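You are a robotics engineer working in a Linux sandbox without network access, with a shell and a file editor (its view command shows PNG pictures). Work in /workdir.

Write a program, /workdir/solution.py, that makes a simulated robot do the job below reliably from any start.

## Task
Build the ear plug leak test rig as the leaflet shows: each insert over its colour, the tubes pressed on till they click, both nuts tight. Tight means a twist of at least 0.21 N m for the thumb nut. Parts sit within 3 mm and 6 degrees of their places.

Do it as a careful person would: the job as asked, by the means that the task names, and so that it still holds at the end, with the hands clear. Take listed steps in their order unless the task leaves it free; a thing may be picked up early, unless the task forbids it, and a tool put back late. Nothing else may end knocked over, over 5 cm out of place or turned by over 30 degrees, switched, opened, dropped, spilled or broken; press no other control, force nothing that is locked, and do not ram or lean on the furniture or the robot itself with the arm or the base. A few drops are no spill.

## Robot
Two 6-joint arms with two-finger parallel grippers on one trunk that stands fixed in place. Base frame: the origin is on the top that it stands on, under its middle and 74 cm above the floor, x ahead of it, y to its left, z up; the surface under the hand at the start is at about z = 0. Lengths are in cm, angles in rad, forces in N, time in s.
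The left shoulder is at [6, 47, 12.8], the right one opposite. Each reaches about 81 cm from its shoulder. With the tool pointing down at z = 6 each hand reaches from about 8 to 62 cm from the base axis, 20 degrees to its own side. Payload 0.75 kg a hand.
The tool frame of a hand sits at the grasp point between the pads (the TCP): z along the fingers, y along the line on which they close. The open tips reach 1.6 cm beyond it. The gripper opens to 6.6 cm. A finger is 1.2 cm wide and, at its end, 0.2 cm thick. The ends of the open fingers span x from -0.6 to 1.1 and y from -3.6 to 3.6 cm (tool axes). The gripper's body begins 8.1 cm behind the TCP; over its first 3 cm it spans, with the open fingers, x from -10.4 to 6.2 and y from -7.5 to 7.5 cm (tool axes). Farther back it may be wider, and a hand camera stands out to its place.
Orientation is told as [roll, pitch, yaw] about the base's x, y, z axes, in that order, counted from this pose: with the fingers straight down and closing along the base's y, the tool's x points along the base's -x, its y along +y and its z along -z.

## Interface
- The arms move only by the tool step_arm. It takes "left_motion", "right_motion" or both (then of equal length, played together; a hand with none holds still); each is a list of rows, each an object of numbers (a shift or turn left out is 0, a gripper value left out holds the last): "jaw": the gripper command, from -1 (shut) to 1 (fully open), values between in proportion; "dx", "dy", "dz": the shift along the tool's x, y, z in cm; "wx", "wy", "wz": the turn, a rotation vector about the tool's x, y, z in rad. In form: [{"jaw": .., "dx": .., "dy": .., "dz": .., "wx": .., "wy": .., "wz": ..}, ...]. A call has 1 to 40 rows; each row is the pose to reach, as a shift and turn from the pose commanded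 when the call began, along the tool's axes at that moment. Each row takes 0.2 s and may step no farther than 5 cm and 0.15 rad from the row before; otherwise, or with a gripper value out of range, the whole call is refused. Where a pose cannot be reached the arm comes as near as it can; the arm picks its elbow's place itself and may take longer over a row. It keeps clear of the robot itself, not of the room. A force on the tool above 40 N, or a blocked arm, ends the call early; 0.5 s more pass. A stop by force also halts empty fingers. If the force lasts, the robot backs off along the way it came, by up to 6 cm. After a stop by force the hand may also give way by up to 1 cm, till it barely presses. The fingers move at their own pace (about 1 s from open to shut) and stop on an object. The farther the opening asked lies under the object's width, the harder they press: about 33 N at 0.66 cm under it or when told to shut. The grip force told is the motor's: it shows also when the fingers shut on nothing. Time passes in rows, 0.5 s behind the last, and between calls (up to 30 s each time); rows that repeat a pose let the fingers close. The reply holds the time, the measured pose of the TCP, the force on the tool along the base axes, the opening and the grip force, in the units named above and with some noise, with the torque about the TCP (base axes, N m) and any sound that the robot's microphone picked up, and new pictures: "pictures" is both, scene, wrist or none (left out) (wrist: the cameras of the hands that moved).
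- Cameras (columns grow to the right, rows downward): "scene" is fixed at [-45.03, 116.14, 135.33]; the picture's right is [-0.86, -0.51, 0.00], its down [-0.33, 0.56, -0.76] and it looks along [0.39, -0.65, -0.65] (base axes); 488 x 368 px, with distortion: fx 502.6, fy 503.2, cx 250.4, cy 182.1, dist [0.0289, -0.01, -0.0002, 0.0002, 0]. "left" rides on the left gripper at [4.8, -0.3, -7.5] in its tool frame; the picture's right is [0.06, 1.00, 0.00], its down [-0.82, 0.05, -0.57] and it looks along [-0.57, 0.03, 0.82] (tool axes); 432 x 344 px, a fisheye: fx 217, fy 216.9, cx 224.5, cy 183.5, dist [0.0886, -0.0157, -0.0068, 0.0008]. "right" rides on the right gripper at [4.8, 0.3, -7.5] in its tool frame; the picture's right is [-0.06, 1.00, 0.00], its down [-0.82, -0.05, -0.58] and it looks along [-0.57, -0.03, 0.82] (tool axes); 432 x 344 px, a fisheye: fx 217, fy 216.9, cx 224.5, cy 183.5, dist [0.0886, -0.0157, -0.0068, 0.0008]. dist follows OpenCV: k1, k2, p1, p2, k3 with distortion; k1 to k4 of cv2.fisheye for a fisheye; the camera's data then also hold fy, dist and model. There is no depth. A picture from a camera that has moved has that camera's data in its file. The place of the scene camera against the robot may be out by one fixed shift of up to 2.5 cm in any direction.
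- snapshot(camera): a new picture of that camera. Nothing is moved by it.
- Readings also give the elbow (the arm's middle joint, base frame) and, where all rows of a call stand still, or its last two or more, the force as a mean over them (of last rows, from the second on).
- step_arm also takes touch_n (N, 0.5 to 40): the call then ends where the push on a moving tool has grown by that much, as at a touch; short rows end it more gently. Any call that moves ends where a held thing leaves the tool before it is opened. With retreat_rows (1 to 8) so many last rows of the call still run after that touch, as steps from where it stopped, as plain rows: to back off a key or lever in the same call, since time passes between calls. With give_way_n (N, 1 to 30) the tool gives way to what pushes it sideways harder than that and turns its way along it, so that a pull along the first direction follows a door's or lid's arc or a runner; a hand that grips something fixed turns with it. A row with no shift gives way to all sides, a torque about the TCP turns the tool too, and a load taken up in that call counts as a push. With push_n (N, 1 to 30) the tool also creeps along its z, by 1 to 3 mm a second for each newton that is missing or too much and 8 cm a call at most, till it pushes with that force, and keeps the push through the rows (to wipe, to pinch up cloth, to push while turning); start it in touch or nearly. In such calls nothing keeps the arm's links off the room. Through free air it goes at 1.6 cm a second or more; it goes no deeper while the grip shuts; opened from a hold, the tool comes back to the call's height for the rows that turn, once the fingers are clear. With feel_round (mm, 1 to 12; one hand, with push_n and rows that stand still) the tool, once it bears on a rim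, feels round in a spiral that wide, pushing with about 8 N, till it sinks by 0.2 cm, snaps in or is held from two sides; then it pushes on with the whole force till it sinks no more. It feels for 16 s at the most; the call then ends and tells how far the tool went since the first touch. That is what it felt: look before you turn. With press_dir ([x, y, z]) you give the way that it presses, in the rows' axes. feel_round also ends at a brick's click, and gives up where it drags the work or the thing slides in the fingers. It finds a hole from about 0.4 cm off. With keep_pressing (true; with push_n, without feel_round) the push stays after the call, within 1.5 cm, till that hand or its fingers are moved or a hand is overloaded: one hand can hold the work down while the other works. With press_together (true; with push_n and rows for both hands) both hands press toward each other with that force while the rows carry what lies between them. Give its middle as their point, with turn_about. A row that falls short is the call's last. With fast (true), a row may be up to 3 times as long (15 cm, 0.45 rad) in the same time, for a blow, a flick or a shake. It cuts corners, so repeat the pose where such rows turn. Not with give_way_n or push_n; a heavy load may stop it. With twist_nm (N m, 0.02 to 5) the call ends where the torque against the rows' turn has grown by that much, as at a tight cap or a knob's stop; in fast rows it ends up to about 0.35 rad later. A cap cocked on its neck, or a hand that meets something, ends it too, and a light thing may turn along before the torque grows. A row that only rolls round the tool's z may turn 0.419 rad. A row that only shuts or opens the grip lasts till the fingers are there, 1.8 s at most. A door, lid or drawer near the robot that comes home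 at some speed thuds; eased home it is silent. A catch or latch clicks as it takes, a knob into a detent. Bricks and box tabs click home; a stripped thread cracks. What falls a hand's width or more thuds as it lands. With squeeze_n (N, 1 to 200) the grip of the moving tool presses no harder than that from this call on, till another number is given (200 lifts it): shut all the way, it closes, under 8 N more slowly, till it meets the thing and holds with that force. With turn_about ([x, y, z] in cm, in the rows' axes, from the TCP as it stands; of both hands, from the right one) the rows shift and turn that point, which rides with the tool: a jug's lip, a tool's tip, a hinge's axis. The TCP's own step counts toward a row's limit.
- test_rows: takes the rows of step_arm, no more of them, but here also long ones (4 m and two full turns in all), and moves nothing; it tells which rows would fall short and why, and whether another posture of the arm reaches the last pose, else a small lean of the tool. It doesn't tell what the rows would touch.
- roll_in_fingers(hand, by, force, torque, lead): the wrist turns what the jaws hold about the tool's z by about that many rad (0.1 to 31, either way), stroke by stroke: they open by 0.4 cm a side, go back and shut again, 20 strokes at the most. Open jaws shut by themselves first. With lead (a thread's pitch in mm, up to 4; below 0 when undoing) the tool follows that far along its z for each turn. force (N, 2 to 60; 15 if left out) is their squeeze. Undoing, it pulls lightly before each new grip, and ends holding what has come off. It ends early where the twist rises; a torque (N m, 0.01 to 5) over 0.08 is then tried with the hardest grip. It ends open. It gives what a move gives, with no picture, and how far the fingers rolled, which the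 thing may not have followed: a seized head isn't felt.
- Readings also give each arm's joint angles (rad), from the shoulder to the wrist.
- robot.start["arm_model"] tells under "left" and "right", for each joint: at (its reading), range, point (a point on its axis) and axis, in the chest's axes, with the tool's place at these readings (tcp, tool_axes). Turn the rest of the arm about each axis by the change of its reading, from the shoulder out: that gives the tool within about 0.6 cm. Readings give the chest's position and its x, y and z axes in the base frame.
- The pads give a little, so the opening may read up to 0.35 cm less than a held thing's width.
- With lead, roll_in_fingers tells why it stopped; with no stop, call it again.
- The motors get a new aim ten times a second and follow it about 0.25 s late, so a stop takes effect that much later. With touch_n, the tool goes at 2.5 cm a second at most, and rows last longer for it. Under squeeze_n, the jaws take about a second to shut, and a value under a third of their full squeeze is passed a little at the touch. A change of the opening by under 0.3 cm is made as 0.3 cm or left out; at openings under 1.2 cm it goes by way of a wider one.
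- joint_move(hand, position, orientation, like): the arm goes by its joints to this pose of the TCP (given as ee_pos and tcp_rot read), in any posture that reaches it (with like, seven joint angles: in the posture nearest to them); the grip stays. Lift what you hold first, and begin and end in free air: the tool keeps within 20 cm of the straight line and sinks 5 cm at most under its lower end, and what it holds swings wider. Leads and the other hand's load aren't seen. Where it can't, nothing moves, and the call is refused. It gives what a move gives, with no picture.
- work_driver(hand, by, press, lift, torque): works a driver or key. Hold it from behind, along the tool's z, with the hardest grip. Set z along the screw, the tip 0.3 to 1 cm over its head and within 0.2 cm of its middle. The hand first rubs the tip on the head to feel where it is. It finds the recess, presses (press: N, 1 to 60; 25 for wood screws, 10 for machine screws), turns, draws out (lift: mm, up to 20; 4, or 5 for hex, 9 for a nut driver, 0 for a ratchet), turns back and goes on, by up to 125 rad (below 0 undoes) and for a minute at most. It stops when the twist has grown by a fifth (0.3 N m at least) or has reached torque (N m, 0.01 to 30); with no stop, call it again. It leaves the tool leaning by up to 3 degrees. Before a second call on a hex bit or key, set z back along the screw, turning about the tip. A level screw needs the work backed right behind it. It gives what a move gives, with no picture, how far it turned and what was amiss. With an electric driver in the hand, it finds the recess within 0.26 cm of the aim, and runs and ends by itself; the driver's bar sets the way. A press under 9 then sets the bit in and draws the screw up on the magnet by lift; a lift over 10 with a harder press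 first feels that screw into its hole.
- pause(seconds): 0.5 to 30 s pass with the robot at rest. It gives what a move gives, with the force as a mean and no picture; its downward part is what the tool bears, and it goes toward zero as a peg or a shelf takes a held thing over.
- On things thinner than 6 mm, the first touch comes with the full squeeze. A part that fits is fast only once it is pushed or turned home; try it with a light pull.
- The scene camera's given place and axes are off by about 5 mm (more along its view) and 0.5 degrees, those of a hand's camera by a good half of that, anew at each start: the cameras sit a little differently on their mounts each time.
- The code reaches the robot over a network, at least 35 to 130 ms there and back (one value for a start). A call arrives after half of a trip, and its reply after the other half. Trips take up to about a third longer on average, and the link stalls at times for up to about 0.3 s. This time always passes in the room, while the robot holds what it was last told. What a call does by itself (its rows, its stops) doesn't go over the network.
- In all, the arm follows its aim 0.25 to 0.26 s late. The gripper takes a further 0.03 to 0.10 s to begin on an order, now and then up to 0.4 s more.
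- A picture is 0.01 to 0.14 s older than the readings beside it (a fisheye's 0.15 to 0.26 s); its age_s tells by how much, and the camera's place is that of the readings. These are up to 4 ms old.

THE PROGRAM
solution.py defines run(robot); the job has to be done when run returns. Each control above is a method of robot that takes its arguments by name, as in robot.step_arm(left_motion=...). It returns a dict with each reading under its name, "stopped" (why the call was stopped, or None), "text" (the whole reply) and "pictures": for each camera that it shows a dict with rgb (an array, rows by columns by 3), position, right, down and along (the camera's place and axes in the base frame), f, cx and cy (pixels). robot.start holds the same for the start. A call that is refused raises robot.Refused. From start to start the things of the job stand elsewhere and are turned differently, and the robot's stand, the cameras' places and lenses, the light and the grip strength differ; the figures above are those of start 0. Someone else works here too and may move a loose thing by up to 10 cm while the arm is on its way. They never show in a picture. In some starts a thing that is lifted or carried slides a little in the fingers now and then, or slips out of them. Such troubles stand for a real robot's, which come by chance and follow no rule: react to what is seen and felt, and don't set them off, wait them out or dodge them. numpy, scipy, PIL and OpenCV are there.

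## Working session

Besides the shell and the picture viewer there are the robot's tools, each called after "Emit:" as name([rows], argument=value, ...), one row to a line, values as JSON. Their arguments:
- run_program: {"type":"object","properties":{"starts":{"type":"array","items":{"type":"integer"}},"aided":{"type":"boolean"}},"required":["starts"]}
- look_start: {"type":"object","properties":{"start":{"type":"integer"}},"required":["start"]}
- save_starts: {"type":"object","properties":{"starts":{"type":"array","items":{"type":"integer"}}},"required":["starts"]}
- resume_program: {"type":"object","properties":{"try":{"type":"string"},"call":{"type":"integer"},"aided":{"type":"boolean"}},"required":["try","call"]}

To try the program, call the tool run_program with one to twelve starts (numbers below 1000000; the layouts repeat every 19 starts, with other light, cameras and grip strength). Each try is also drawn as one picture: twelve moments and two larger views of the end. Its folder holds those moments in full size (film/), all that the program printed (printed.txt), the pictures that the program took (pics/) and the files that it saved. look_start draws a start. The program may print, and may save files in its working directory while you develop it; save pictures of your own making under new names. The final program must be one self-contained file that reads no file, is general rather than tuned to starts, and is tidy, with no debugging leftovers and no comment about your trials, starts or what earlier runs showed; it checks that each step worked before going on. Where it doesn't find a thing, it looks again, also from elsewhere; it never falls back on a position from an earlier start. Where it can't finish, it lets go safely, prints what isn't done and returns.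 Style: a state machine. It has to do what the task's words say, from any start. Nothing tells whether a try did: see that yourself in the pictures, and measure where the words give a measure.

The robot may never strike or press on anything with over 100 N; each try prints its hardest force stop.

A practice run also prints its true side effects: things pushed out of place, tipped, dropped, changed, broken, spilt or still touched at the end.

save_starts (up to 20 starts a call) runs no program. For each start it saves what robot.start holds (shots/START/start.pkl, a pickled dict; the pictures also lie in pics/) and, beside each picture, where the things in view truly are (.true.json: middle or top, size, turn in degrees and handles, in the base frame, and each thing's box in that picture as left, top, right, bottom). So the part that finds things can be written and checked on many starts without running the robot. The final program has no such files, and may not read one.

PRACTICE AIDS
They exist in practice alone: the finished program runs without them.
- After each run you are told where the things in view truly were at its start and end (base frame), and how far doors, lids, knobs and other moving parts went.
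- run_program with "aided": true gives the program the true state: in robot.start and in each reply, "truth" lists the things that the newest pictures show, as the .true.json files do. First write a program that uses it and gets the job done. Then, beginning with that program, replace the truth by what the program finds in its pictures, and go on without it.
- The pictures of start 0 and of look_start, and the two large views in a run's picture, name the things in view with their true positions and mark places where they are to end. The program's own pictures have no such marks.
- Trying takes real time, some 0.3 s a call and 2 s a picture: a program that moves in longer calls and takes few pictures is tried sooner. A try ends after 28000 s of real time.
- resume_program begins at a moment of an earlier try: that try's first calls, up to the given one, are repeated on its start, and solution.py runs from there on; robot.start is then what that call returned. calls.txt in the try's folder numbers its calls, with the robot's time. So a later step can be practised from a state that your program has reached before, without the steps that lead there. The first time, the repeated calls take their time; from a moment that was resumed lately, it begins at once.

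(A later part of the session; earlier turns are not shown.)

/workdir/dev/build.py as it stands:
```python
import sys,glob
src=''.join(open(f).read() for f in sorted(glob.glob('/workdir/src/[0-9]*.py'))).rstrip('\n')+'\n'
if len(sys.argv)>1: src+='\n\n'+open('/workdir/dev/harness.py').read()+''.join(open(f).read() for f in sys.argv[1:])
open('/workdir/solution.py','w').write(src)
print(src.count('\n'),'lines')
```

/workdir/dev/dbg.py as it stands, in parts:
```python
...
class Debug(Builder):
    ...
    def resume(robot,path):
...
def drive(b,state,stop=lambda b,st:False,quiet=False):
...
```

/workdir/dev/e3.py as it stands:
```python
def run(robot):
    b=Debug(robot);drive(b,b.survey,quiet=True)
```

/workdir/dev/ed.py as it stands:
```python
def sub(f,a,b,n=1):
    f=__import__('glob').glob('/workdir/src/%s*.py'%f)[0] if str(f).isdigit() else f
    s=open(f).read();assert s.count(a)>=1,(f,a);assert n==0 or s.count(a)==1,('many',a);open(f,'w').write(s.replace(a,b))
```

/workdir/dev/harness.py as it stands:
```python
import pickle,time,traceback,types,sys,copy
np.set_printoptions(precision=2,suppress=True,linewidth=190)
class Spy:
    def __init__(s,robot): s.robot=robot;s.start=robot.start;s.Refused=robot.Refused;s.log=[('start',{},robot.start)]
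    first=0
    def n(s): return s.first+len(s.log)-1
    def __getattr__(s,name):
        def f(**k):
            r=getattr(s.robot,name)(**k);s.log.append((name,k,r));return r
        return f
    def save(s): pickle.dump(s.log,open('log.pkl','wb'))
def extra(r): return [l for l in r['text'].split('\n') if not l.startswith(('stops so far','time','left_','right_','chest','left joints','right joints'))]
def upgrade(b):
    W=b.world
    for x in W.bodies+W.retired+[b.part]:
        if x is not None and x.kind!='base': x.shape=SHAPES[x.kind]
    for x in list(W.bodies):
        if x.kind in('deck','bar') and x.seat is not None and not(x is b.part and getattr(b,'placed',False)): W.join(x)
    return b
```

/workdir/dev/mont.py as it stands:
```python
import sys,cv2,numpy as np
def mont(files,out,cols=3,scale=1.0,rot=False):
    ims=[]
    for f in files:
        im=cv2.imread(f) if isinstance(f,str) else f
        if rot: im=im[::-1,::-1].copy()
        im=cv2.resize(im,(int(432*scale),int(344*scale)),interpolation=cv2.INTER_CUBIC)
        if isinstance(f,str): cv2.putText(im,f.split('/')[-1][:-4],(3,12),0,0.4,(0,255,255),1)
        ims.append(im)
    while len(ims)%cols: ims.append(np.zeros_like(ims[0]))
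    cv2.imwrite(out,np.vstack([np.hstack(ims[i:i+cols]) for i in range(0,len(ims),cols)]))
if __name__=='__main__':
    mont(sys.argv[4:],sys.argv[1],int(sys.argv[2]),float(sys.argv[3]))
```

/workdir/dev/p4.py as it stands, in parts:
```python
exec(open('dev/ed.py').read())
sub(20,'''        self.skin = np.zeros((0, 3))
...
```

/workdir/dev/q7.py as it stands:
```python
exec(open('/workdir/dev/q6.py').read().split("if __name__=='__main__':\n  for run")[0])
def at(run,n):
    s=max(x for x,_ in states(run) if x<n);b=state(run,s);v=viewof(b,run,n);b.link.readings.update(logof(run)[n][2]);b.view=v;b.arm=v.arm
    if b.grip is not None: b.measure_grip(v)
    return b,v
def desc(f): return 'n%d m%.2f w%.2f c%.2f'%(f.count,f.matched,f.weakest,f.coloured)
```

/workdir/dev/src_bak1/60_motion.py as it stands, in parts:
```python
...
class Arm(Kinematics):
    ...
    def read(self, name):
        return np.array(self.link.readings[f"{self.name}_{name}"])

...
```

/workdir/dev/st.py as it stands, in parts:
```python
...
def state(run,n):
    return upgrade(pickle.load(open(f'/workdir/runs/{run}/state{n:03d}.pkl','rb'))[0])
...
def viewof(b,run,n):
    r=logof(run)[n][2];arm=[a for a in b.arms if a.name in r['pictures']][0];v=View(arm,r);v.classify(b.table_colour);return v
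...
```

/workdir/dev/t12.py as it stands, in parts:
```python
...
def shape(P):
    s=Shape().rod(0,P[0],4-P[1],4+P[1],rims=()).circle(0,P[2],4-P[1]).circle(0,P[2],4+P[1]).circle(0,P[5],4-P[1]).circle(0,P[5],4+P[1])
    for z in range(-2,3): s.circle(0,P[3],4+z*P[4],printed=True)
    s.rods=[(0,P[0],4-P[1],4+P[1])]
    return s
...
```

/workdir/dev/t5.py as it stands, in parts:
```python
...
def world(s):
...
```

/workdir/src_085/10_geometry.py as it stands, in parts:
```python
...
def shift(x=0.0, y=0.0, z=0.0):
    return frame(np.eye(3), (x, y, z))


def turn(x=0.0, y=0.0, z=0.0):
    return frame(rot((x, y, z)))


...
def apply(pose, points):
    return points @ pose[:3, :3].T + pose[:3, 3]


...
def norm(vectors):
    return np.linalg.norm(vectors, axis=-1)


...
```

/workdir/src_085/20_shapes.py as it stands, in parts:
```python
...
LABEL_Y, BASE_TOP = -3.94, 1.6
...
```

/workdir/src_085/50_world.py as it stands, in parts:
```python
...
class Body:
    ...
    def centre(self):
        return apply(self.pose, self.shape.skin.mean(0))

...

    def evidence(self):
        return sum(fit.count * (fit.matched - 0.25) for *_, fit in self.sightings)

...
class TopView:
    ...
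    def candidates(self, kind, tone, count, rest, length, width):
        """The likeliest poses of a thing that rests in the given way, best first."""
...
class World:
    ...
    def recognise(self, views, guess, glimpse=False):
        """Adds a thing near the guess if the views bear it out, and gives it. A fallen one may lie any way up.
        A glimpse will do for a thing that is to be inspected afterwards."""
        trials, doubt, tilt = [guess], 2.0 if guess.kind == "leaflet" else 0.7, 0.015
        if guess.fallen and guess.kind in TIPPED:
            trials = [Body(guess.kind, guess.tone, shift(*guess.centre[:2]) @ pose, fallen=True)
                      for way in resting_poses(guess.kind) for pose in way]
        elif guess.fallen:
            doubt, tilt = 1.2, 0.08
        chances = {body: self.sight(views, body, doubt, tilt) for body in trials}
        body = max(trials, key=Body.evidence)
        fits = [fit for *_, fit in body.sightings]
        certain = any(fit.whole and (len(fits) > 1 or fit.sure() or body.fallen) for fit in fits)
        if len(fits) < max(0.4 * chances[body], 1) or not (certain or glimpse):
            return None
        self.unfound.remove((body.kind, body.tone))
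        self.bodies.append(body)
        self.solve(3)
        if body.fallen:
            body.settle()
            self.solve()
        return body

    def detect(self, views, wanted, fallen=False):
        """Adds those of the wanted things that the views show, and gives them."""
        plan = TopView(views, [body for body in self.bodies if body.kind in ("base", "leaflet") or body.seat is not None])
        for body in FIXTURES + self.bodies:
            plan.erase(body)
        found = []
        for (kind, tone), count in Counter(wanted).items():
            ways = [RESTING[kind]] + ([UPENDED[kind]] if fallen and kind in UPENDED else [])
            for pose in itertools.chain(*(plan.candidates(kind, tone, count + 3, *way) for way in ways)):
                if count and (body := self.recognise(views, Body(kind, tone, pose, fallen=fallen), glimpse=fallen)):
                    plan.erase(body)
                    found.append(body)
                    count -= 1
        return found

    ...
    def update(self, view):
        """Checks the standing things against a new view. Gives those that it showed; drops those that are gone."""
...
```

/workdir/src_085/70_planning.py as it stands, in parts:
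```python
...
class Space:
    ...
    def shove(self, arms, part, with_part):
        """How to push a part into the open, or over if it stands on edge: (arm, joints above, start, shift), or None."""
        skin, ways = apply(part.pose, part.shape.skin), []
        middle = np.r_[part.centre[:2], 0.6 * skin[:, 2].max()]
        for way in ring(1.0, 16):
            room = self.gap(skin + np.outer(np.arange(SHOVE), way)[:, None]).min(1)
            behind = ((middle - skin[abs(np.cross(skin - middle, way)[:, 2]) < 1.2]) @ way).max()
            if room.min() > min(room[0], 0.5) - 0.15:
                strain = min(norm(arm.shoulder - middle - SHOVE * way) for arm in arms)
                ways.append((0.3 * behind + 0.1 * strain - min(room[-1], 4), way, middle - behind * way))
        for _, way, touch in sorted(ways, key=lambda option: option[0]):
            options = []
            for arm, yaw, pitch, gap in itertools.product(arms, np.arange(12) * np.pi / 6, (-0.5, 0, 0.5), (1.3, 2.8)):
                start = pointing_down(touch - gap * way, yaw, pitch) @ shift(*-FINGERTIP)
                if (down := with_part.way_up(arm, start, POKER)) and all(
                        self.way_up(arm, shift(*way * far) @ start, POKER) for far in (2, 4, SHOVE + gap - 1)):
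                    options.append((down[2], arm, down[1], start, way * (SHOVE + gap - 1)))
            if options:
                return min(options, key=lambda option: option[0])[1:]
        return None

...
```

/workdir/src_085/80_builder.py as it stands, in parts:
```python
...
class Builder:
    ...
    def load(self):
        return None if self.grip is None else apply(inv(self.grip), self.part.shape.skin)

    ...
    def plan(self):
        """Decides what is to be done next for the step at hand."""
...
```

```bash
cd /workdir && python dev/mont.py dev/m.png 3 0.7 runs/087_start167/v062.jpg runs/087_start167/v065.jpg runs/087_start167/v068.jpg $(ls runs/087_start168/v*.jpg | sed -n 4,6p) runs/087_start169/v060.jpg runs/087_start169/v063.jpg runs/087_start169/v069.jpg; sed -n 100,176p src/20_shapes.py
```

```text
POST_TOP, THREAD_END = 19.0, 16.6
NUT_START, NUT_END, LEAD = 17.75, 17.0, 0.125 / (2 * np.pi)  # where the thread takes the nut, the bar's top, cm per rad
LABELS = {"blue": -5.2, "orange": 0.0, "green": 5.2}
LABEL_Y, BASE_TOP = -3.94, 1.6


def make_shapes():
    """Each part's frame lies in the middle of its underside, with x along its long side."""
    base = Shape().box(11.76, 4.94, 1.54)
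    tray = Shape().box(7.8, 2.17, 2.6).rectangle(0, 0, 7.56, 1.93, 2.6)
    deck = Shape().box(11.2, 2.5, 1.0)
    bar = Shape().box(11.2, 2.0, 1.2)
    for x in LABELS.values():
        base.rectangle(x, LABEL_Y, 2.17, 0.88, BASE_TOP)
        deck.circle(x, 1.26, 1.0)
        bar.circle(x, 0.92, 1.2)
    for x in POSTS:
        base.rod(x, 0.88, BASE_TOP, 5.6).rod(x, 0.39, 5.6, POST_TOP, rims=())
        deck.circle(x, 0.42, 1.0)
        bar.circle(x, 0.41, 1.2)
    tray.pitch = deck.pitch = bar.pitch = LABELS["green"]
    tray.boxes[0][1][2] = 2.45  # its dividers end below the rim
    for x in (-2.71, -2.43, 2.43, 2.71):
        tray.edge(np.outer(spread(-1.6, 1.6, 0.6), [0, 1, 0]) + [x, 0, 2.45], [0, 1, 0])
    insert = Shape().rod(0, 1.11, 0, 1.0, rims=(0,)).rod(0, 1.905, 1.0, 2.2).rod(0, 1.215, 2.2, 3.21, rims=())
    insert.circle(0, 0.78, 3.39).rod(0, 0.28, 3.39, 4.4, rims=())
    for z in (2.64, 2.82, 3.21):
        insert.circle(0, 1.22, z, fine=True)
    tube = Shape().rod(0, 1.59, 0, 8.0).circle(0, 1.25, 0).circle(0, 1.25, 8.0)
    for z in range(2, 7):
        tube.circle(0, 1.57, z, printed=True)
    nut = Shape().rod(0, 0.88, 0, 0.45, rims=(0,)).rod(0, 1.41, 0.45, 1.5, rims=(1,)).rod(0, 1.47, 0.42, 1.2, rims=(0,))
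    nut.circle(0, 0.44, 0).circle(0, 0.44, 1.5)
    leaflet = Shape().rectangle(0, 14.85, 21.05, 14.85, 0)
    leaflet.boxes.append((np.array([-21.05, 0, -6.0]), np.array([21.05, 29.7, 0])))
    leaflet.skin = box_skin((-19, 2, -0.1), (19, 28, 0), 3.0)
    trunk = Shape().rod(0, 4.9, 0, 8.0).rod(-1.5, 4.5, 8.0, 60.0)
    foot = Shape().rod(0, 11.0, 0, 6.0).rod(0, 7.0, 6.0, 17.0)
    return {"base": base, "tray": tray, "deck": deck, "insert": insert, "tube": tube, "bar": bar, "nut": nut,
            "leaflet": leaflet, "trunk": trunk, "foot": foot}


SHAPES = make_shapes()
WIDTH = {"tray": 4.4, "deck": 5.0, "bar": 4.0, "insert": 3.8, "tube": 3.2, "nut": 2.9}  # between the fingers

FINGERTIP = np.array([0.15, 0.0, 1.7])  # the middle of the fingers' ends, in the tool's frame
# Cross sections of a finger along the tool's z: z, x from, x to, y from, y to (y from the pad).
FINGER = np.array([[1.7, -0.4, 0.7, 0.0, 0.22], [0.0, -0.95, 1.1, 0.12, 0.87], [-2.0, -1.5, 1.62, 0.25, 1.52],
                   [-4.0, -2.15, 2.1, 0.4, 2.2], [-5.3, -2.55, 2.9, 0.45, 2.65], [-6.4, -2.1, 2.1, 0.5, 2.6],
                   [-8.1, -1.9, 2.0, 0.5, 2.65]])
# The rest of the hand: rail, motor, bracket and its box, camera, wrist.
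HAND_BOXES = [((-3.6, -7.5, -10.6), (2.7, 7.5, -8.1)), ((-4.0, -3.2, -13.6), (2.0, 3.2, -10.6)),
              ((-7.0, -2.0, -13.5), (-4.0, 2.0, -10.8)), ((-11.2, -2.7, -13.5), (-7.0, 2.7, -9.3)),
              ((2.7, -1.0, -9.2), (6.2, 1.0, -6.9)), ((-3.6, -3.6, -22.0), (3.6, 3.6, -13.6))]
HAND_SKIN = np.vstack([box_skin(low, high, 1.3) for low, high in HAND_BOXES])
HAND_MIDDLES, HAND_HALVES = np.mean(HAND_BOXES, axis=1), np.ptp(HAND_BOXES, axis=1) / 2
POST_CORES = np.array([(x, 0, z) for x in POSTS for z in np.arange(POST_TOP - 0.2, 8, -0.7)])


def finger_sections():
    """Points round each cross section of one finger, from the tip back."""
    sections = []
    for z in spread(FINGER[-1, 0], FINGER[0, 0], 0.7)[::-1]:
        x0, x1, y0, y1 = (np.interp(-z, -FINGER[:, 0], FINGER[:, k]) for k in range(1, 5))
        sections.append([(x, y, z) for x in np.linspace(x0, x1, 5) for y in (y0, y1)])
    return np.array(sections)


FINGER_SECTIONS = finger_sections()


def fingers(opening):
    """The sections of both fingers in the tool's frame."""
    one = FINGER_SECTIONS + [0, opening / 2, 0]
    return np.array([one, one * [1, -1, 1]])
```

View /workdir/dev/m.png

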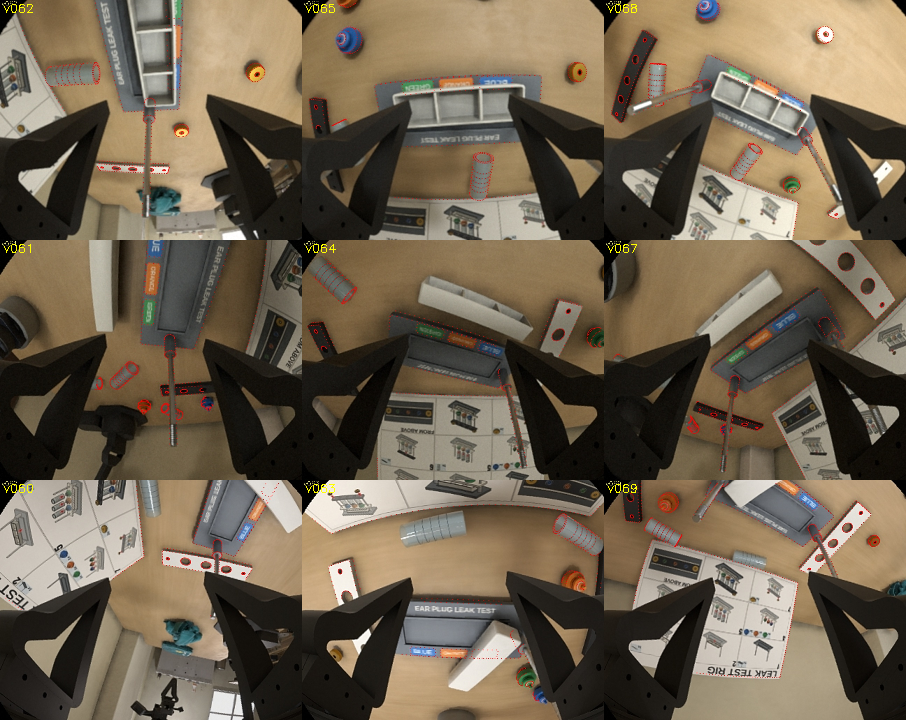

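```bash
cd /workdir && python - <<'EOF'
exec(open('dev/ed.py').read())
sub(50,'''        elif guess.fallen:
            doubt, tilt = 1.2, 0.08
''','''        elif guess.fallen:
            doubt, tilt = 1.2, 0.08
            if guess.kind == "tray":
                trials = [replace(guess, pose=guess.pose @ shift(z=1.3) @ turn(x=roll) @ shift(z=-1.3), sightings=[])
                          for roll in np.arange(4) * np.pi / 2]
''')
sub(50,'''            for pose in itertools.chain(*(plan.candidates(kind, tone, count + 3, *way) for way in ways)):
''','''            astride = [self.base.pose @ shift(y=y, z=BASE_TOP + 0.5) for y in (-1.2, 1.2) if fallen and kind == "tray"]
            for pose in itertools.chain(*(plan.candidates(kind, tone, count + 3, *way) for way in ways), astride):
''')
sub(70,'''            if room.min() > min(room[0], 0.5) - 0.15:
''','''            face_down = part.kind == "tray" and way @ part.pose[:3, 2] > 0.3
            if room.min() > min(room[0], 0.5) - 0.15 and not face_down:
''')
EOF
python dev/build.py dev/dbg.py dev/e3.py; cat > dev/q27.py <<'EOF'
exec(open('/workdir/dev/q7.py').read())
import glob
for run,s in (('087_start167',62),('087_start168',61),('087_start169',60)):
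    ns=[int(f[-7:-4]) for f in sorted(glob.glob('/workdir/runs/'+run+'/v*.jpg'))];ns=[n for n in ns if n>=s][:4]
    b=state(run,s);V=[viewof(b,run,n) for n in ns]
    for k in range(2,5):
        b=state(run,s);V=[viewof(b,run,n) for n in ns[:k]];t=time.time()
        for v in V: b.world.update(v)
        r=b.world.detect(V[-3:],[('tray','grey')],fallen=True)
        print(run,ns[:k],[(x.centre,x.pose[:3,2].round(2),x.fallen,[desc(f) for *_,f in x.sightings]) for x in r],'%.0f s'%(time.time()-t))
EOF
python dev/q27.py; head -20 dev/q6.py
```

```text
2322 lines
   recognise tray [32.25 -3.99  3.4 ] {4: 162, 90: 74, 180: 58} (array([31.88, -3.77,  3.45]), 'tilt 4', 2)
087_start167 [62, 65] [(array([31.88, -3.77,  3.45]), array([-0.07,  0.  ,  1.  ]), True, ['n125 m0.91 w0.75 c0.99', 'n111 m0.96 w0.75 c0.98'])] 2 s
   recognise tray [32.25 -3.99  3.4 ] {4: 226, 90: 105, 180: 110} (array([31.88, -3.78,  3.41]), 'tilt 4', 3)
087_start167 [62, 65, 68] [(array([31.88, -3.78,  3.41]), array([-0.07,  0.  ,  1.  ]), True, ['n125 m0.91 w0.75 c0.99', 'n111 m0.96 w0.75 c0.98', 'n142 m0.70 w0.63 c0.99'])] 3 s
   recognise tray [-8.4  4.4  1.3] {0: 0, 90: 0, 180: 0} None
   recognise tray [32.26 -3.99  3.4 ] {2: 241, 90: 128, 180: 132} (array([31.88, -3.77,  3.25]), 'tilt 2', 3)
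087_start167 [62, 65, 68, 71] [(array([31.88, -3.77,  3.25]), array([-0.04,  0.01,  1.  ]), True, ['n125 m0.92 w0.75 c0.99', 'n153 m0.88 w0.75 c0.99', 'n140 m0.69 w0.65 c0.99'])] 4 s
   recognise tray [22.4  2.   1.3] {0: 0, 88: 140, 180: 77, 90: 134} (array([22.01,  2.05,  1.83]), 'tilt 88', 2)
087_start168 [61, 64] [(array([22.01,  2.05,  1.83]), array([-0.95,  0.31,  0.04]), True, ['n155 m0.83 w0.56 c0.99', 'n71 m0.96 w0.71 c0.80'])] 2 s
   recognise tray [22.4  2.   1.3] {0: 0, 87: 229, 180: 117, 90: 192} (array([22.09,  1.91,  1.54]), 'tilt 87', 3)
087_start168 [61, 64, 67] [(array([22.09,  1.91,  1.54]), array([-0.95,  0.31,  0.04]), True, ['n155 m0.83 w0.56 c0.99', 'n71 m0.96 w0.71 c0.80', 'n149 m0.85 w0.62 c0.99'])] 2 s
   recognise tray [22.4  2.   1.3] {0: 0, 87: 239, 180: 129, 90: 196} (array([22.06,  1.88,  1.54]), 'tilt 87', 3)
087_start168 [61, 64, 67, 70] [(array([22.06,  1.88,  1.54]), array([-0.95,  0.31,  0.05]), True, ['n155 m0.86 w0.63 c0.99', 'n78 m0.96 w0.75 c0.70', 'n146 m0.86 w0.66 c0.99'])] 2 s
   recognise tray [18.4 -4.4  1.3] {0: 0, 90: 34, 168: 52} (array([21.  , -4.95,  1.19]), 'tilt 168', 2)
087_start169 [60, 63] [(array([21.  , -4.95,  1.19]), array([ 0.16, -0.12, -0.98]), True, ['n47 m0.83 w0.42 c0.98', 'n33 m1.00 w0.75 c0.98'])] 2 s
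   recognise tray [18.4 -4.   1.3] {0: 44, 90: 28, 169: 78} (array([21.7 , -4.38,  1.83]), 'tilt 169', 3)
087_start169 [60, 63, 66] [(array([21.7 , -4.38,  1.83]), array([ 0.19, -0.03, -0.98]), True, ['n49 m0.80 w0.50 c0.99', 'n38 m0.76 w0.38 c0.89', 'n43 m1.00 w0.75 c0.97'])] 3 s
   recognise tray [18.4 -4.   1.3] {0: 0, 90: 33, 166: 55} (array([19.47, -4.6 ,  0.52]), 'tilt 166', 2)
087_start169 [60, 63, 66, 69] [(array([19.47, -4.6 ,  0.52]), array([ 0.15, -0.19, -0.97]), True, ['n49 m0.80 w0.50 c0.99', 'n49 m0.84 w0.68 c0.99'])] 2 s
exec(open('/workdir/dev/st.py').read())
def states(run):
    return [(int(w[0][1:]),w[2]) for w in (l.split() for l in open(f'/workdir/runs/{run}/log.txt')) if len(w)>2 and w[0][0]=='#' and w[1][0]=='t' and '/' in w[1]]
import re as _re
def states(run):
    return [(int(a),b) for a,b in _re.findall(r'#(\d+) t\d+/\d+ (\w+)',open(f'/workdir/runs/{run}/log.txt').read())]
if __name__=='__main__':
  for run in sys.argv[1:]:
    S=states(run);L=logof(run)
    for (s,nm),(e,_) in zip(S,S[1:]):
        if nm not in('run_down','tighten'): continue
        b=state(run,s);o=[];ang=0;prev=None
        if nm=='tighten': b.part=min([x for x in b.world.bodies if x.kind=='nut'],key=lambda x:norm((x.seat-b.step.seat)[:3,3]))
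        for n in range(s+1,e+1):
            r=L[n][2];arm=[a for a in b.arms if a.name+'_motion' in L[n][1] or L[n][1].get('hand')==a.name][0];b.arm=arm;b.link.readings.update(r)
            if prev is not None and arm.squeezing and prev[1]: d=arm.spun-prev[0];ang+=d;b.sink_nut(LEAD*d)
            prev=arm.spun,arm.squeezing
            if r.get('pictures') and nm=='run_down':
                b.view=viewof(b,run,n);b.world.update(b.view);p=b.fit_part(0.3)
                o.append('--' if p is None else '%.0f'%((p[2,3]-b.part.pose[2,3])*100))
```

```bash
cd /workdir && python - <<'EOF'
exec(open('dev/ed.py').read())
sub(50,'''            if guess.kind == "tray":
                trials = [replace(guess, pose=guess.pose @ shift(z=1.3) @ turn(x=roll) @ shift(z=-1.3), sightings=[])
                          for roll in np.arange(4) * np.pi / 2]
''','''            trials = [guess.rolled(quarters * np.pi / 2) for quarters in range(4 if guess.kind == "tray" else 1)]
''')
sub(50,'''    def evidence(self):
''','''    def rolled(self, angle):
        """The same thing turned about its long axis, with its lowest point as low as before."""
        middle = self.shape.skin.mean(0)
        pose = self.pose @ shift(*middle) @ turn(x=angle) @ shift(*-middle)
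        sunk = apply(self.pose, self.shape.skin)[:, 2].min() - apply(pose, self.shape.skin)[:, 2].min()
        return Body(self.kind, self.tone, shift(z=sunk) @ pose, fallen=True)

    def evidence(self):
''')
import pickle
for r,n in (('087_start167',62),('087_start168',61),('087_start169',60)):
    L=pickle.load(open('/workdir/runs/%s/log.pkl'%r,'rb'));print(r,n,L[n][2]['time'])
EOF
python dev/build.py dev/dbg.py dev/e3.py; python dev/q27.py | grep start
```

```text
087_start167 62 200.7
087_start168 61 194.8
087_start169 60 200.6
2327 lines
087_start167 [62, 65] [(array([31.88, -3.77,  3.45]), array([-0.07,  0.  ,  1.  ]), True, ['n125 m0.91 w0.75 c0.99', 'n111 m0.96 w0.75 c0.98'])] 2 s
087_start167 [62, 65, 68] [(array([31.88, -3.78,  3.41]), array([-0.07,  0.  ,  1.  ]), True, ['n125 m0.91 w0.75 c0.99', 'n111 m0.96 w0.75 c0.98', 'n142 m0.70 w0.63 c0.99'])] 3 s
087_start167 [62, 65, 68, 71] [(array([31.88, -3.77,  3.25]), array([-0.04,  0.01,  1.  ]), True, ['n125 m0.92 w0.75 c0.99', 'n153 m0.88 w0.75 c0.99', 'n140 m0.69 w0.65 c0.99'])] 4 s
087_start168 [61, 64] [(array([22.31,  2.05,  1.3 ]), array([-0.96,  0.29,  0.04]), True, ['n154 m0.79 w0.55 c0.99', 'n71 m0.77 w0.33 c0.67'])] 2 s
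087_start168 [61, 64, 67] [(array([22.03,  1.89,  1.67]), array([-0.95,  0.31,  0.04]), True, ['n154 m0.77 w0.53 c0.99', 'n73 m0.96 w0.71 c0.80', 'n130 m0.92 w0.75 c0.99'])] 2 s
087_start168 [61, 64, 67, 70] [(array([22.05,  1.91,  1.64]), array([-0.95,  0.31,  0.04]), True, ['n155 m0.81 w0.54 c0.99', 'n78 m0.97 w0.75 c0.70', 'n130 m0.93 w0.75 c0.99'])] 3 s
087_start169 [60, 63] [(array([21.  , -4.95,  1.19]), array([ 0.16, -0.12, -0.98]), True, ['n47 m0.83 w0.42 c0.98', 'n33 m1.00 w0.75 c0.98'])] 3 s
087_start169 [60, 63, 66] [(array([21.7 , -4.38,  1.83]), array([ 0.19, -0.03, -0.98]), True, ['n49 m0.80 w0.50 c0.99', 'n38 m0.76 w0.38 c0.89', 'n43 m1.00 w0.75 c0.97'])] 3 s
087_start169 [60, 63, 66, 69] [(array([19.47, -4.6 ,  0.52]), array([ 0.15, -0.19, -0.97]), True, ['n49 m0.80 w0.50 c0.99', 'n49 m0.84 w0.68 c0.99'])] 3 s
```

```bash
cd /workdir && cat > dev/x20.py <<'EOF'
CASES=(('087_start167',62),('087_start168',61),('087_start169',60))
def run(robot):
    def miss(c):
        r=pickle.load(open('/workdir/runs/%s/log.pkl'%c[0],'rb'))[c[1]][2]
        return abs(r['time']-robot.start['time'])+sum(norm(np.subtract(r[k],robot.start[k])) for k in ('left_ee_pos','right_ee_pos'))
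    run,n=min(CASES,key=miss)
    b,st=Debug.resume(robot,'/workdir/runs/%s/state%03d.pkl'%(run,n))
    left=len(b.todo)
    drive(b,b.plan,lambda b,st:len(b.todo)<left or time.time()-b.t0>900,quiet=True)
EOF
python dev/build.py dev/dbg.py dev/x20.py
```

```text
2334 lines
```

Emit:
resume_program(try="087_start167", call=62)

```text
start 167: the program ran to its end; ended at 332 s after 49 calls; force stops 0; side effects: none; picture: runs/088_start167/film.png
truly, at the start (base frame, cm): leak rig base middle [33.0, -4.0, 9.5], turned -90.0 degrees; drip tray middle [23.9, -5.2, 1.3], turned -91.0 degrees; deck plate middle [41.0, 32.5, 0.5], turned -7.0 degrees; canal insert middle [20.8, -19.1, 2.2], turned 16.0 degrees; canal insert middle [13.2, -19.3, 2.2], turned 19.0 degrees; canal insert middle [45.3, 11.3, 2.2], turned -154.0 degrees; clamp bar middle [39.5, -32.3, 0.6], turned -13.0 degrees; water tube middle [12.7, -31.3, 1.5], turned -153.0 degrees; water tube middle [37.2, -23.8, 1.5], turned -77.0 degrees; water tube middle [44.3, -0.8, 1.5], turned -95.0 degrees; thumb nut middle [27.1, 14.5, 0.8], turned -55.0 degrees; thumb nut middle [15.7, 0.5, 0.8], turned -35.0 degrees; leak rig leaflet middle [60.4, -4.0, 13.3], turned -90.0 degrees
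truly, at the end (base frame, cm): leak rig base middle [33.0, -4.0, 9.5], turned -90.0 degrees; drip tray middle [33.0, -4.0, 2.9], turned -90.0 degrees; deck plate middle [41.0, 32.5, 0.5], turned -7.0 degrees; canal insert middle [20.8, -19.1, 2.2], turned 16.0 degrees; canal insert middle [13.2, -19.3, 2.2], turned 19.0 degrees; canal insert middle [45.3, 11.3, 2.2], turned -154.0 degrees; clamp bar middle [39.5, -32.3, 0.6], turned -13.0 degrees; water tube middle [12.7, -31.3, 1.5], turned -153.0 degrees; water tube middle [37.2, -23.8, 1.5], turned -77.0 degrees; water tube middle [44.3, -0.8, 1.5], turned -95.0 degrees; thumb nut middle [27.1, 14.5, 0.8], turned -55.0 degrees; thumb nut middle [15.7, 0.5, 0.8], turned -35.0 degrees; leak rig leaflet middle [60.4, -4.0, 13.3], turned -90.0 degrees
left 13 real 100 s
```

Emit:
resume_program(try="087_start168", call=61)

```text
start 168: the program ran to its end; ended at 1220 s after 271 calls; force stops 0; side effects: none; picture: runs/089_start168/film.png
truly, at the start (base frame, cm): leak rig base middle [31.3, -0.8, 9.5], turned -105.0 degrees; drip tray middle [12.7, 1.5, 1.3], turned 55.0 degrees; deck plate middle [30.1, 17.2, 0.5], turned 2.0 degrees; canal insert middle [37.8, -35.8, 2.2], turned -95.0 degrees; canal insert middle [18.4, -35.4, 2.2], turned -58.0 degrees; canal insert middle [23.6, 25.9, 2.2], turned -3.0 degrees; clamp bar middle [35.9, -28.6, 0.6], turned 0.0 degrees; water tube middle [26.6, -41.1, 1.5], turned 32.0 degrees; water tube middle [5.7, -21.9, 1.5], turned 90.0 degrees; water tube middle [17.0, -19.8, 1.5], turned -49.0 degrees; thumb nut middle [35.1, 27.5, 0.8], turned 171.0 degrees; thumb nut middle [11.8, 22.4, 0.8], turned -46.0 degrees; teal swim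 shirt middle [28.3, 62.0, 3.0], its own corners (two of the hem, then the upper outer ends) [[20.6, 64.1, 0.2], [27.2, 59.1, 0.5], [27.1, 53.4, 0.1], [22.8, 70.9, 0.1]], the middle of its top edge [38.1, 59.5, 0.9], 18% lying open
truly, at the end (base frame, cm): leak rig base middle [31.3, -0.8, 9.5], turned -105.0 degrees; drip tray middle [13.5, 4.6, 2.2], turned 98.0 degrees; deck plate middle [30.1, 17.2, 0.5], turned 2.0 degrees; canal insert middle [37.8, -35.8, 2.2], turned -95.0 degrees; canal insert middle [18.4, -35.4, 2.2], turned -58.0 degrees; canal insert middle [23.6, 25.9, 2.2], turned -3.0 degrees; clamp bar middle [35.9, -28.6, 0.6], turned 0.0 degrees; water tube middle [26.6, -41.1, 1.5], turned 32.0 degrees; water tube middle [5.7, -21.9, 1.5], turned 90.0 degrees; water tube middle [17.0, -19.8, 1.5], turned -49.0 degrees; thumb nut middle [35.1, 27.5, 0.8], turned 171.0 degrees; thumb nut middle [11.8, 22.4, 0.8], turned -46.0 degrees; teal swim shirt middle [28.3, 62.0, 3.0], its own corners (two of the hem, then the upper outer ends) [[20.6, 64.1, 0.2], [27.2, 59.1, 0.5], [27.1, 53.4, 0.1], [22.8, 70.9, 0.1]], the middle of its top edge [38.1, 59.5, 0.9], 18% lying open; leak rig leaflet middle [53.4, 2.5, 13.3], turned -88.0 degrees
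left 14 real 922 s
```

```bash
cd /workdir && grep -v "look\b" runs/089_start168/log.txt | cut -c1-170 | head -50; python dev/mont.py dev/m.png 4 0.55 $(ls runs/089_start168/v*.jpg | head -12)
```

```text
#61 t195/1 plan fit the tray at x = 0.0
#61 t195/1 search fit the tray at x = 0.0
   recognise tray [23.2  4.   1.3] {0: 0, 87: 139, 180: 67, 90: 124} (array([22.21,  1.99,  1.4 ]), 'tilt 87', 2)
   recognise tray [22.21  1.99  1.4 ] {87: 220, 177: 118, 93: 179, 3: 0} (array([22.14,  2.12,  1.2 ]), 'tilt 87', 3)
#73 t231/35 plan fit the tray at x = 0.0
#73 t231/35 choose fit the tray at x = 0.0
#73 t231/36 dislodge fit the tray at x = 0.0
#78 t260/60 recover fit the tray at x = 0.0
#81 t268/66 plan fit the tray at x = 0.0
#81 t268/66 search fit the tray at x = 0.0
   recognise tray [20.4 -2.8  1.3] {0: 0, 90: 125, 180: 32} (array([20.19, -3.34,  1.85]), 'tilt 90', 2)
   recognise tray [20.19 -3.34  1.85] {93: 196, 1: 0, 90: 191, 179: 52} (array([20.18, -3.13,  2.42]), 'tilt 93', 3)
#93 t305/99 plan fit the tray at x = 0.0
#93 t305/99 choose fit the tray at x = 0.0
#93 t305/100 dislodge fit the tray at x = 0.0
#99 t341/132 recover fit the tray at x = 0.0
#102 t348/138 plan fit the tray at x = 0.0
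#102 t348/138 search fit the tray at x = 0.0
   recognise tray [15.2 -2.8  1.3] {0: 0, 85: 137, 180: 26, 90: 62} (array([15.15, -3.6 ,  1.87]), 'tilt 85', 2)
   recognise tray [15.15 -3.6   1.87] {84: 213, 175: 89, 95: 159, 5: 0} (array([15.08, -3.89,  2.24]), 'tilt 84', 3)
#114 t381/171 plan fit the tray at x = 0.0
#114 t381/171 choose fit the tray at x = 0.0
#114 t381/171 dislodge fit the tray at x = 0.0
#121 t420/205 recover fit the tray at x = 0.0
#124 t427/211 plan fit the tray at x = 0.0
#124 t427/211 search fit the tray at x = 0.0
   recognise tray [20.4 -3.6  1.3] {0: 0, 88: 130, 180: 72, 90: 87} (array([19.35, -3.16,  1.97]), 'tilt 88', 2)
   recognise tray [19.35 -3.16  1.97] {88: 241, 178: 92, 92: 205, 2: 0} (array([19.37, -3.19,  1.85]), 'tilt 88', 3)
#136 t467/247 plan fit the tray at x = 0.0
#136 t467/247 choose fit the tray at x = 0.0
#136 t467/248 dislodge fit the tray at x = 0.0
#142 t499/275 recover fit the tray at x = 0.0
#145 t506/282 plan fit the tray at x = 0.0
#145 t506/282 search fit the tray at x = 0.0
   recognise tray [22.8  4.4  1.3] {0: 0, 87: 179, 180: 76, 90: 154} (array([22.  ,  2.29,  1.67]), 'tilt 87', 2)
   recognise tray [22.    2.29  1.67] {87: 274, 177: 116, 93: 193, 3: 51} (array([22.11,  1.99,  1.5 ]), 'tilt 87', 3)
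#157 t540/314 plan fit the tray at x = 0.0
#157 t540/314 choose fit the tray at x = 0.0
#157 t540/314 dislodge fit the tray at x = 0.0
#163 t571/339 recover fit the tray at x = 0.0
#166 t579/345 plan fit the tray at x = 0.0
#166 t579/345 search fit the tray at x = 0.0
   recognise tray [20.  -3.2  1.3] {0: 0, 89: 117, 180: 27, 90: 101} (array([20.09, -2.76,  2.04]), 'tilt 89', 2)
   recognise tray [20.09 -2.76  2.04] {89: 200, 178: 107, 91: 224, 2: 0} (array([20.02, -2.95,  1.77]), 'tilt 91', 3)
#178 t616/378 plan fit the tray at x = 0.0
#178 t616/378 choose fit the tray at x = 0.0
#178 t616/379 dislodge fit the tray at x = 0.0
#184 t652/406 recover fit the tray at x = 0.0
#187 t659/411 plan fit the tray at x = 0.0
#187 t659/411 search fit the tray at x = 0.0
```

View /workdir/dev/m.png

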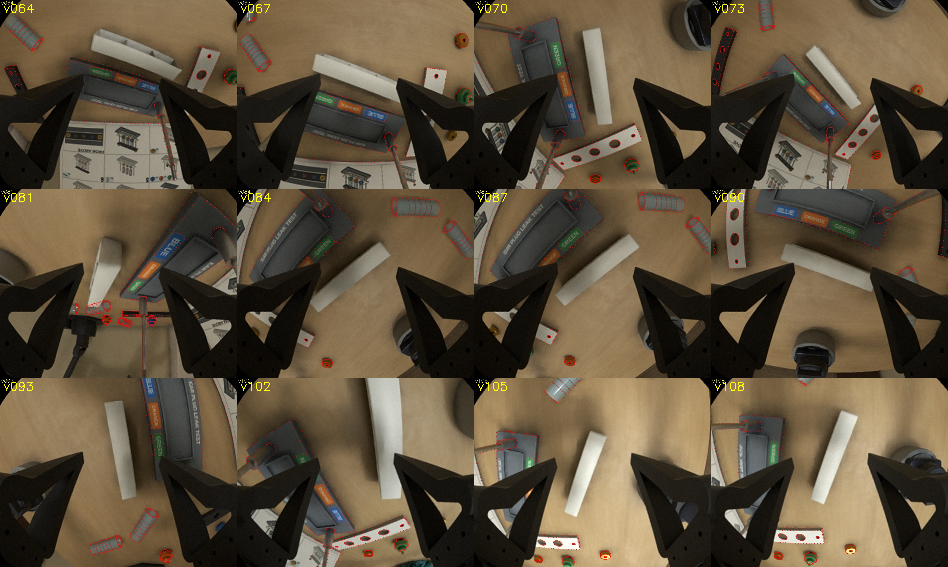

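```bash
cd /workdir && python - <<'EOF'
exec(open('dev/ed.py').read())
sub(70,'''        middle = np.r_[part.centre[:2], 0.6 * skin[:, 2].max()]
''','''        middle = np.r_[part.centre[:2], (0.85 if part.kind == "tray" else 0.6) * np.ptp(skin[:, 2])]
''')
s=open('dev/x20.py').read().replace("CASES=(","CASES=(('089_start168',114),").replace("r=pickle.load(open('/workdir/runs/%s/log.pkl'%c[0],'rb'))[c[1]][2]","L=pickle.load(open('/workdir/runs/%s/log.pkl'%c[0],'rb'));r=L[c[1]-(61 if c[0][:3]=='089' else 0)][2]").replace('>900','>300')
open('dev/x20.py','w').write(s)
import pickle
L=pickle.load(open('/workdir/runs/089_start168/log.pkl','rb'));print(type(L),len(L),L[114-61][2]['time'])
EOF
python dev/build.py dev/dbg.py dev/x20.py; sed -n 114p runs/089_start168/calls.txt; head -3 runs/089_start168/calls.txt
```

```text
<class 'list'> 272 380.6
2334 lines
114 380.6 s step_arm
1 1.1 s joint_move
2 4.3 s step_arm
3 5.0 s joint_move
```

Emit:
resume_program(try="089_start168", call=114)

```text
start 168: the program ran to its end; ended at 773 s after 104 calls; force stops 0; side effects: none; picture: runs/090_start168/film.png
truly, at the start (base frame, cm): leak rig base middle [31.3, -0.8, 9.5], turned -105.0 degrees; drip tray middle [12.7, 1.5, 1.3], turned 55.0 degrees; deck plate middle [30.1, 17.2, 0.5], turned 2.0 degrees; canal insert middle [37.8, -35.8, 2.2], turned -95.0 degrees; canal insert middle [18.4, -35.4, 2.2], turned -58.0 degrees; canal insert middle [23.6, 25.9, 2.2], turned -3.0 degrees; clamp bar middle [35.9, -28.6, 0.6], turned 0.0 degrees; water tube middle [26.6, -41.1, 1.5], turned 32.0 degrees; water tube middle [5.7, -21.9, 1.5], turned 90.0 degrees; water tube middle [17.0, -19.8, 1.5], turned -49.0 degrees; thumb nut middle [35.1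, 27.5, 0.8], turned 171.0 degrees; thumb nut middle [11.8, 22.4, 0.8], turned -46.0 degrees; teal swim shirt middle [28.3, 62.0, 3.0], its own corners (two of the hem, then the upper outer ends) [[20.6, 64.1, 0.2], [27.2, 59.1, 0.5], [27.1, 53.4, 0.1], [22.8, 70.9, 0.1]], the middle of its top edge [38.1, 59.5, 0.9], 18% lying open
truly, at the end (base frame, cm): leak rig base middle [31.3, -0.8, 9.5], turned -105.0 degrees; drip tray middle [18.8, -4.7, 2.2], turned 90.0 degrees; deck plate middle [30.1, 17.2, 0.5], turned 2.0 degrees; canal insert middle [37.8, -35.8, 2.2], turned -95.0 degrees; canal insert middle [18.4, -35.4, 2.2], turned -58.0 degrees; clamp bar middle [35.9, -28.6, 0.6], turned 0.0 degrees; water tube middle [26.6, -41.1, 1.5], turned 32.0 degrees; water tube middle [5.7, -21.9, 1.5], turned 90.0 degrees; water tube middle [17.0, -19.8, 1.5], turned -49.0 degrees; thumb nut middle [35.1, 27.5, 0.8], turned 171.0 degrees; thumb nut middle [11.8, 22.4, 0.8], turned -46.0 degrees; leak rig leaflet middle [53.4, 2.5, 13.3], turned -88.0 degrees
left 14 real 322 s
```

```bash
cd /workdir && cp src_085/50_world.py src_085/70_planning.py src/ && python - <<'EOF'
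exec(open('dev/ed.py').read())
sub(50,'''            for pose in itertools.chain(*(plan.candidates(kind, tone, count + 3, *way) for way in ways)):
''','''            astride = [self.base.pose @ shift(y=y, z=BASE_TOP + 0.5) for y in (-1.2, 1.2) if fallen and kind == "tray"]
            for pose in itertools.chain(*(plan.candidates(kind, tone, count + 3, *way) for way in ways), astride):
''')
EOF
diff -r src src_085; python dev/build.py dev/dbg.py dev/e3.py; python dev/q27.py | cut -c1-200
```

```text
diff -r src/50_world.py src_085/50_world.py
284,285c284
<             astride = [self.base.pose @ shift(y=y, z=BASE_TOP + 0.5) for y in (-1.2, 1.2) if fallen and kind == "tray"]
<             for pose in itertools.chain(*(plan.candidates(kind, tone, count + 3, *way) for way in ways), astride):
---
>             for pose in itertools.chain(*(plan.candidates(kind, tone, count + 3, *way) for way in ways)):
2318 lines
   recognise tray [31.88 -3.77  3.45] {4: 162} (array([31.88, -3.77,  3.45]), 'tilt 4', 2)
087_start167 [62, 65] [(array([31.88, -3.77,  3.45]), array([-0.07,  0.  ,  1.  ]), True, ['n125 m0.91 w0.75 c0.99', 'n111 m0.96 w0.75 c0.98'])] 2 s
   recognise tray [31.88 -3.78  3.41] {4: 226} (array([31.88, -3.78,  3.41]), 'tilt 4', 3)
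087_start167 [62, 65, 68] [(array([31.88, -3.78,  3.41]), array([-0.07,  0.  ,  1.  ]), True, ['n125 m0.91 w0.75 c0.99', 'n111 m0.96 w0.75 c0.98', 'n142 m0.70 w0.63 c0.99'])] 3 s
   recognise tray [-8.4  4.4  1.3] {0: 0} None
   recognise tray [31.88 -3.77  3.25] {2: 241} (array([31.88, -3.77,  3.25]), 'tilt 2', 3)
087_start167 [62, 65, 68, 71] [(array([31.88, -3.77,  3.25]), array([-0.04,  0.01,  1.  ]), True, ['n125 m0.92 w0.75 c0.99', 'n153 m0.88 w0.75 c0.99', 'n140 m0.69 w0.65 c0.99'])] 4 s
   recognise tray [22.4  2.   1.3] {0: 0} None
   recognise tray [25.2  8.4  1.3] {0: 0} None
   recognise tray [31.71  0.24  2.93] {6: 46} (array([31.71,  0.24,  2.93]), 'tilt 6', 1)
087_start168 [61, 64] [(array([31.71,  0.24,  2.93]), array([-0.07, -0.08,  0.99]), True, ['n113 m0.66 w0.38 c0.99'])] 3 s
   recognise tray [22.4  2.   1.3] {0: 0} None
   recognise tray [24.4  8.4  1.3] {0: 0} None
   recognise tray [20.4 -4.4  1.3] {0: 0} None
   recognise tray [30.95 -0.    1.95] {9: 84} (array([30.95, -0.  ,  1.95]), 'tilt 9', 2)
087_start168 [61, 64, 67] [(array([30.95, -0.  ,  1.95]), array([-0.15, -0.01,  0.99]), True, ['n112 m0.66 w0.38 c0.99', 'n122 m0.57 w0.38 c0.98'])] 4 s
   recognise tray [22.4  2.   1.3] {0: 0} None
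   recognise tray [30.5  -0.48  3.4 ] {0: 42} None
   recognise tray [32.81 -1.13  3.4 ] {0: 41} None
087_start168 [61, 64, 67, 70] [] 4 s
   recognise tray [18.4 -4.4  1.3] {0: 0} None
   recognise tray [44.  -2.4  1.3] {0: 0} None
   recognise tray [47.6   5.79  2.05] {6: 26} (array([47.6 ,  5.79,  2.05]), 'tilt 6', 1)
087_start169 [60, 63] [(array([47.6 ,  5.79,  2.05]), array([-0.09,  0.06,  0.99]), True, ['n86 m0.56 w0.37 c0.97'])] 3 s
   recognise tray [18.4 -4.   1.3] {0: 44} None
   recognise tray [44.  -2.   1.3] {0: 0} None
   recognise tray [44.   4.8  1.3] {0: 28} None
   recognise tray [26.6  -1.27  3.4 ] {0: 39} None
   recognise tray [28.99 -1.49  3.4 ] {0: 36} None
087_start169 [60, 63, 66] [] 4 s
   recognise tray [18.4 -4.   1.3] {0: 0} None
   recognise tray [44.  -1.6  1.3] {0: 24} None
   recognise tray [26.6  -1.28  3.4 ] {0: 46} None
   recognise tray [28.99 -1.49  3.4 ] {0: 0} None
087_start169 [60, 63, 66, 69] [] 4 s
```

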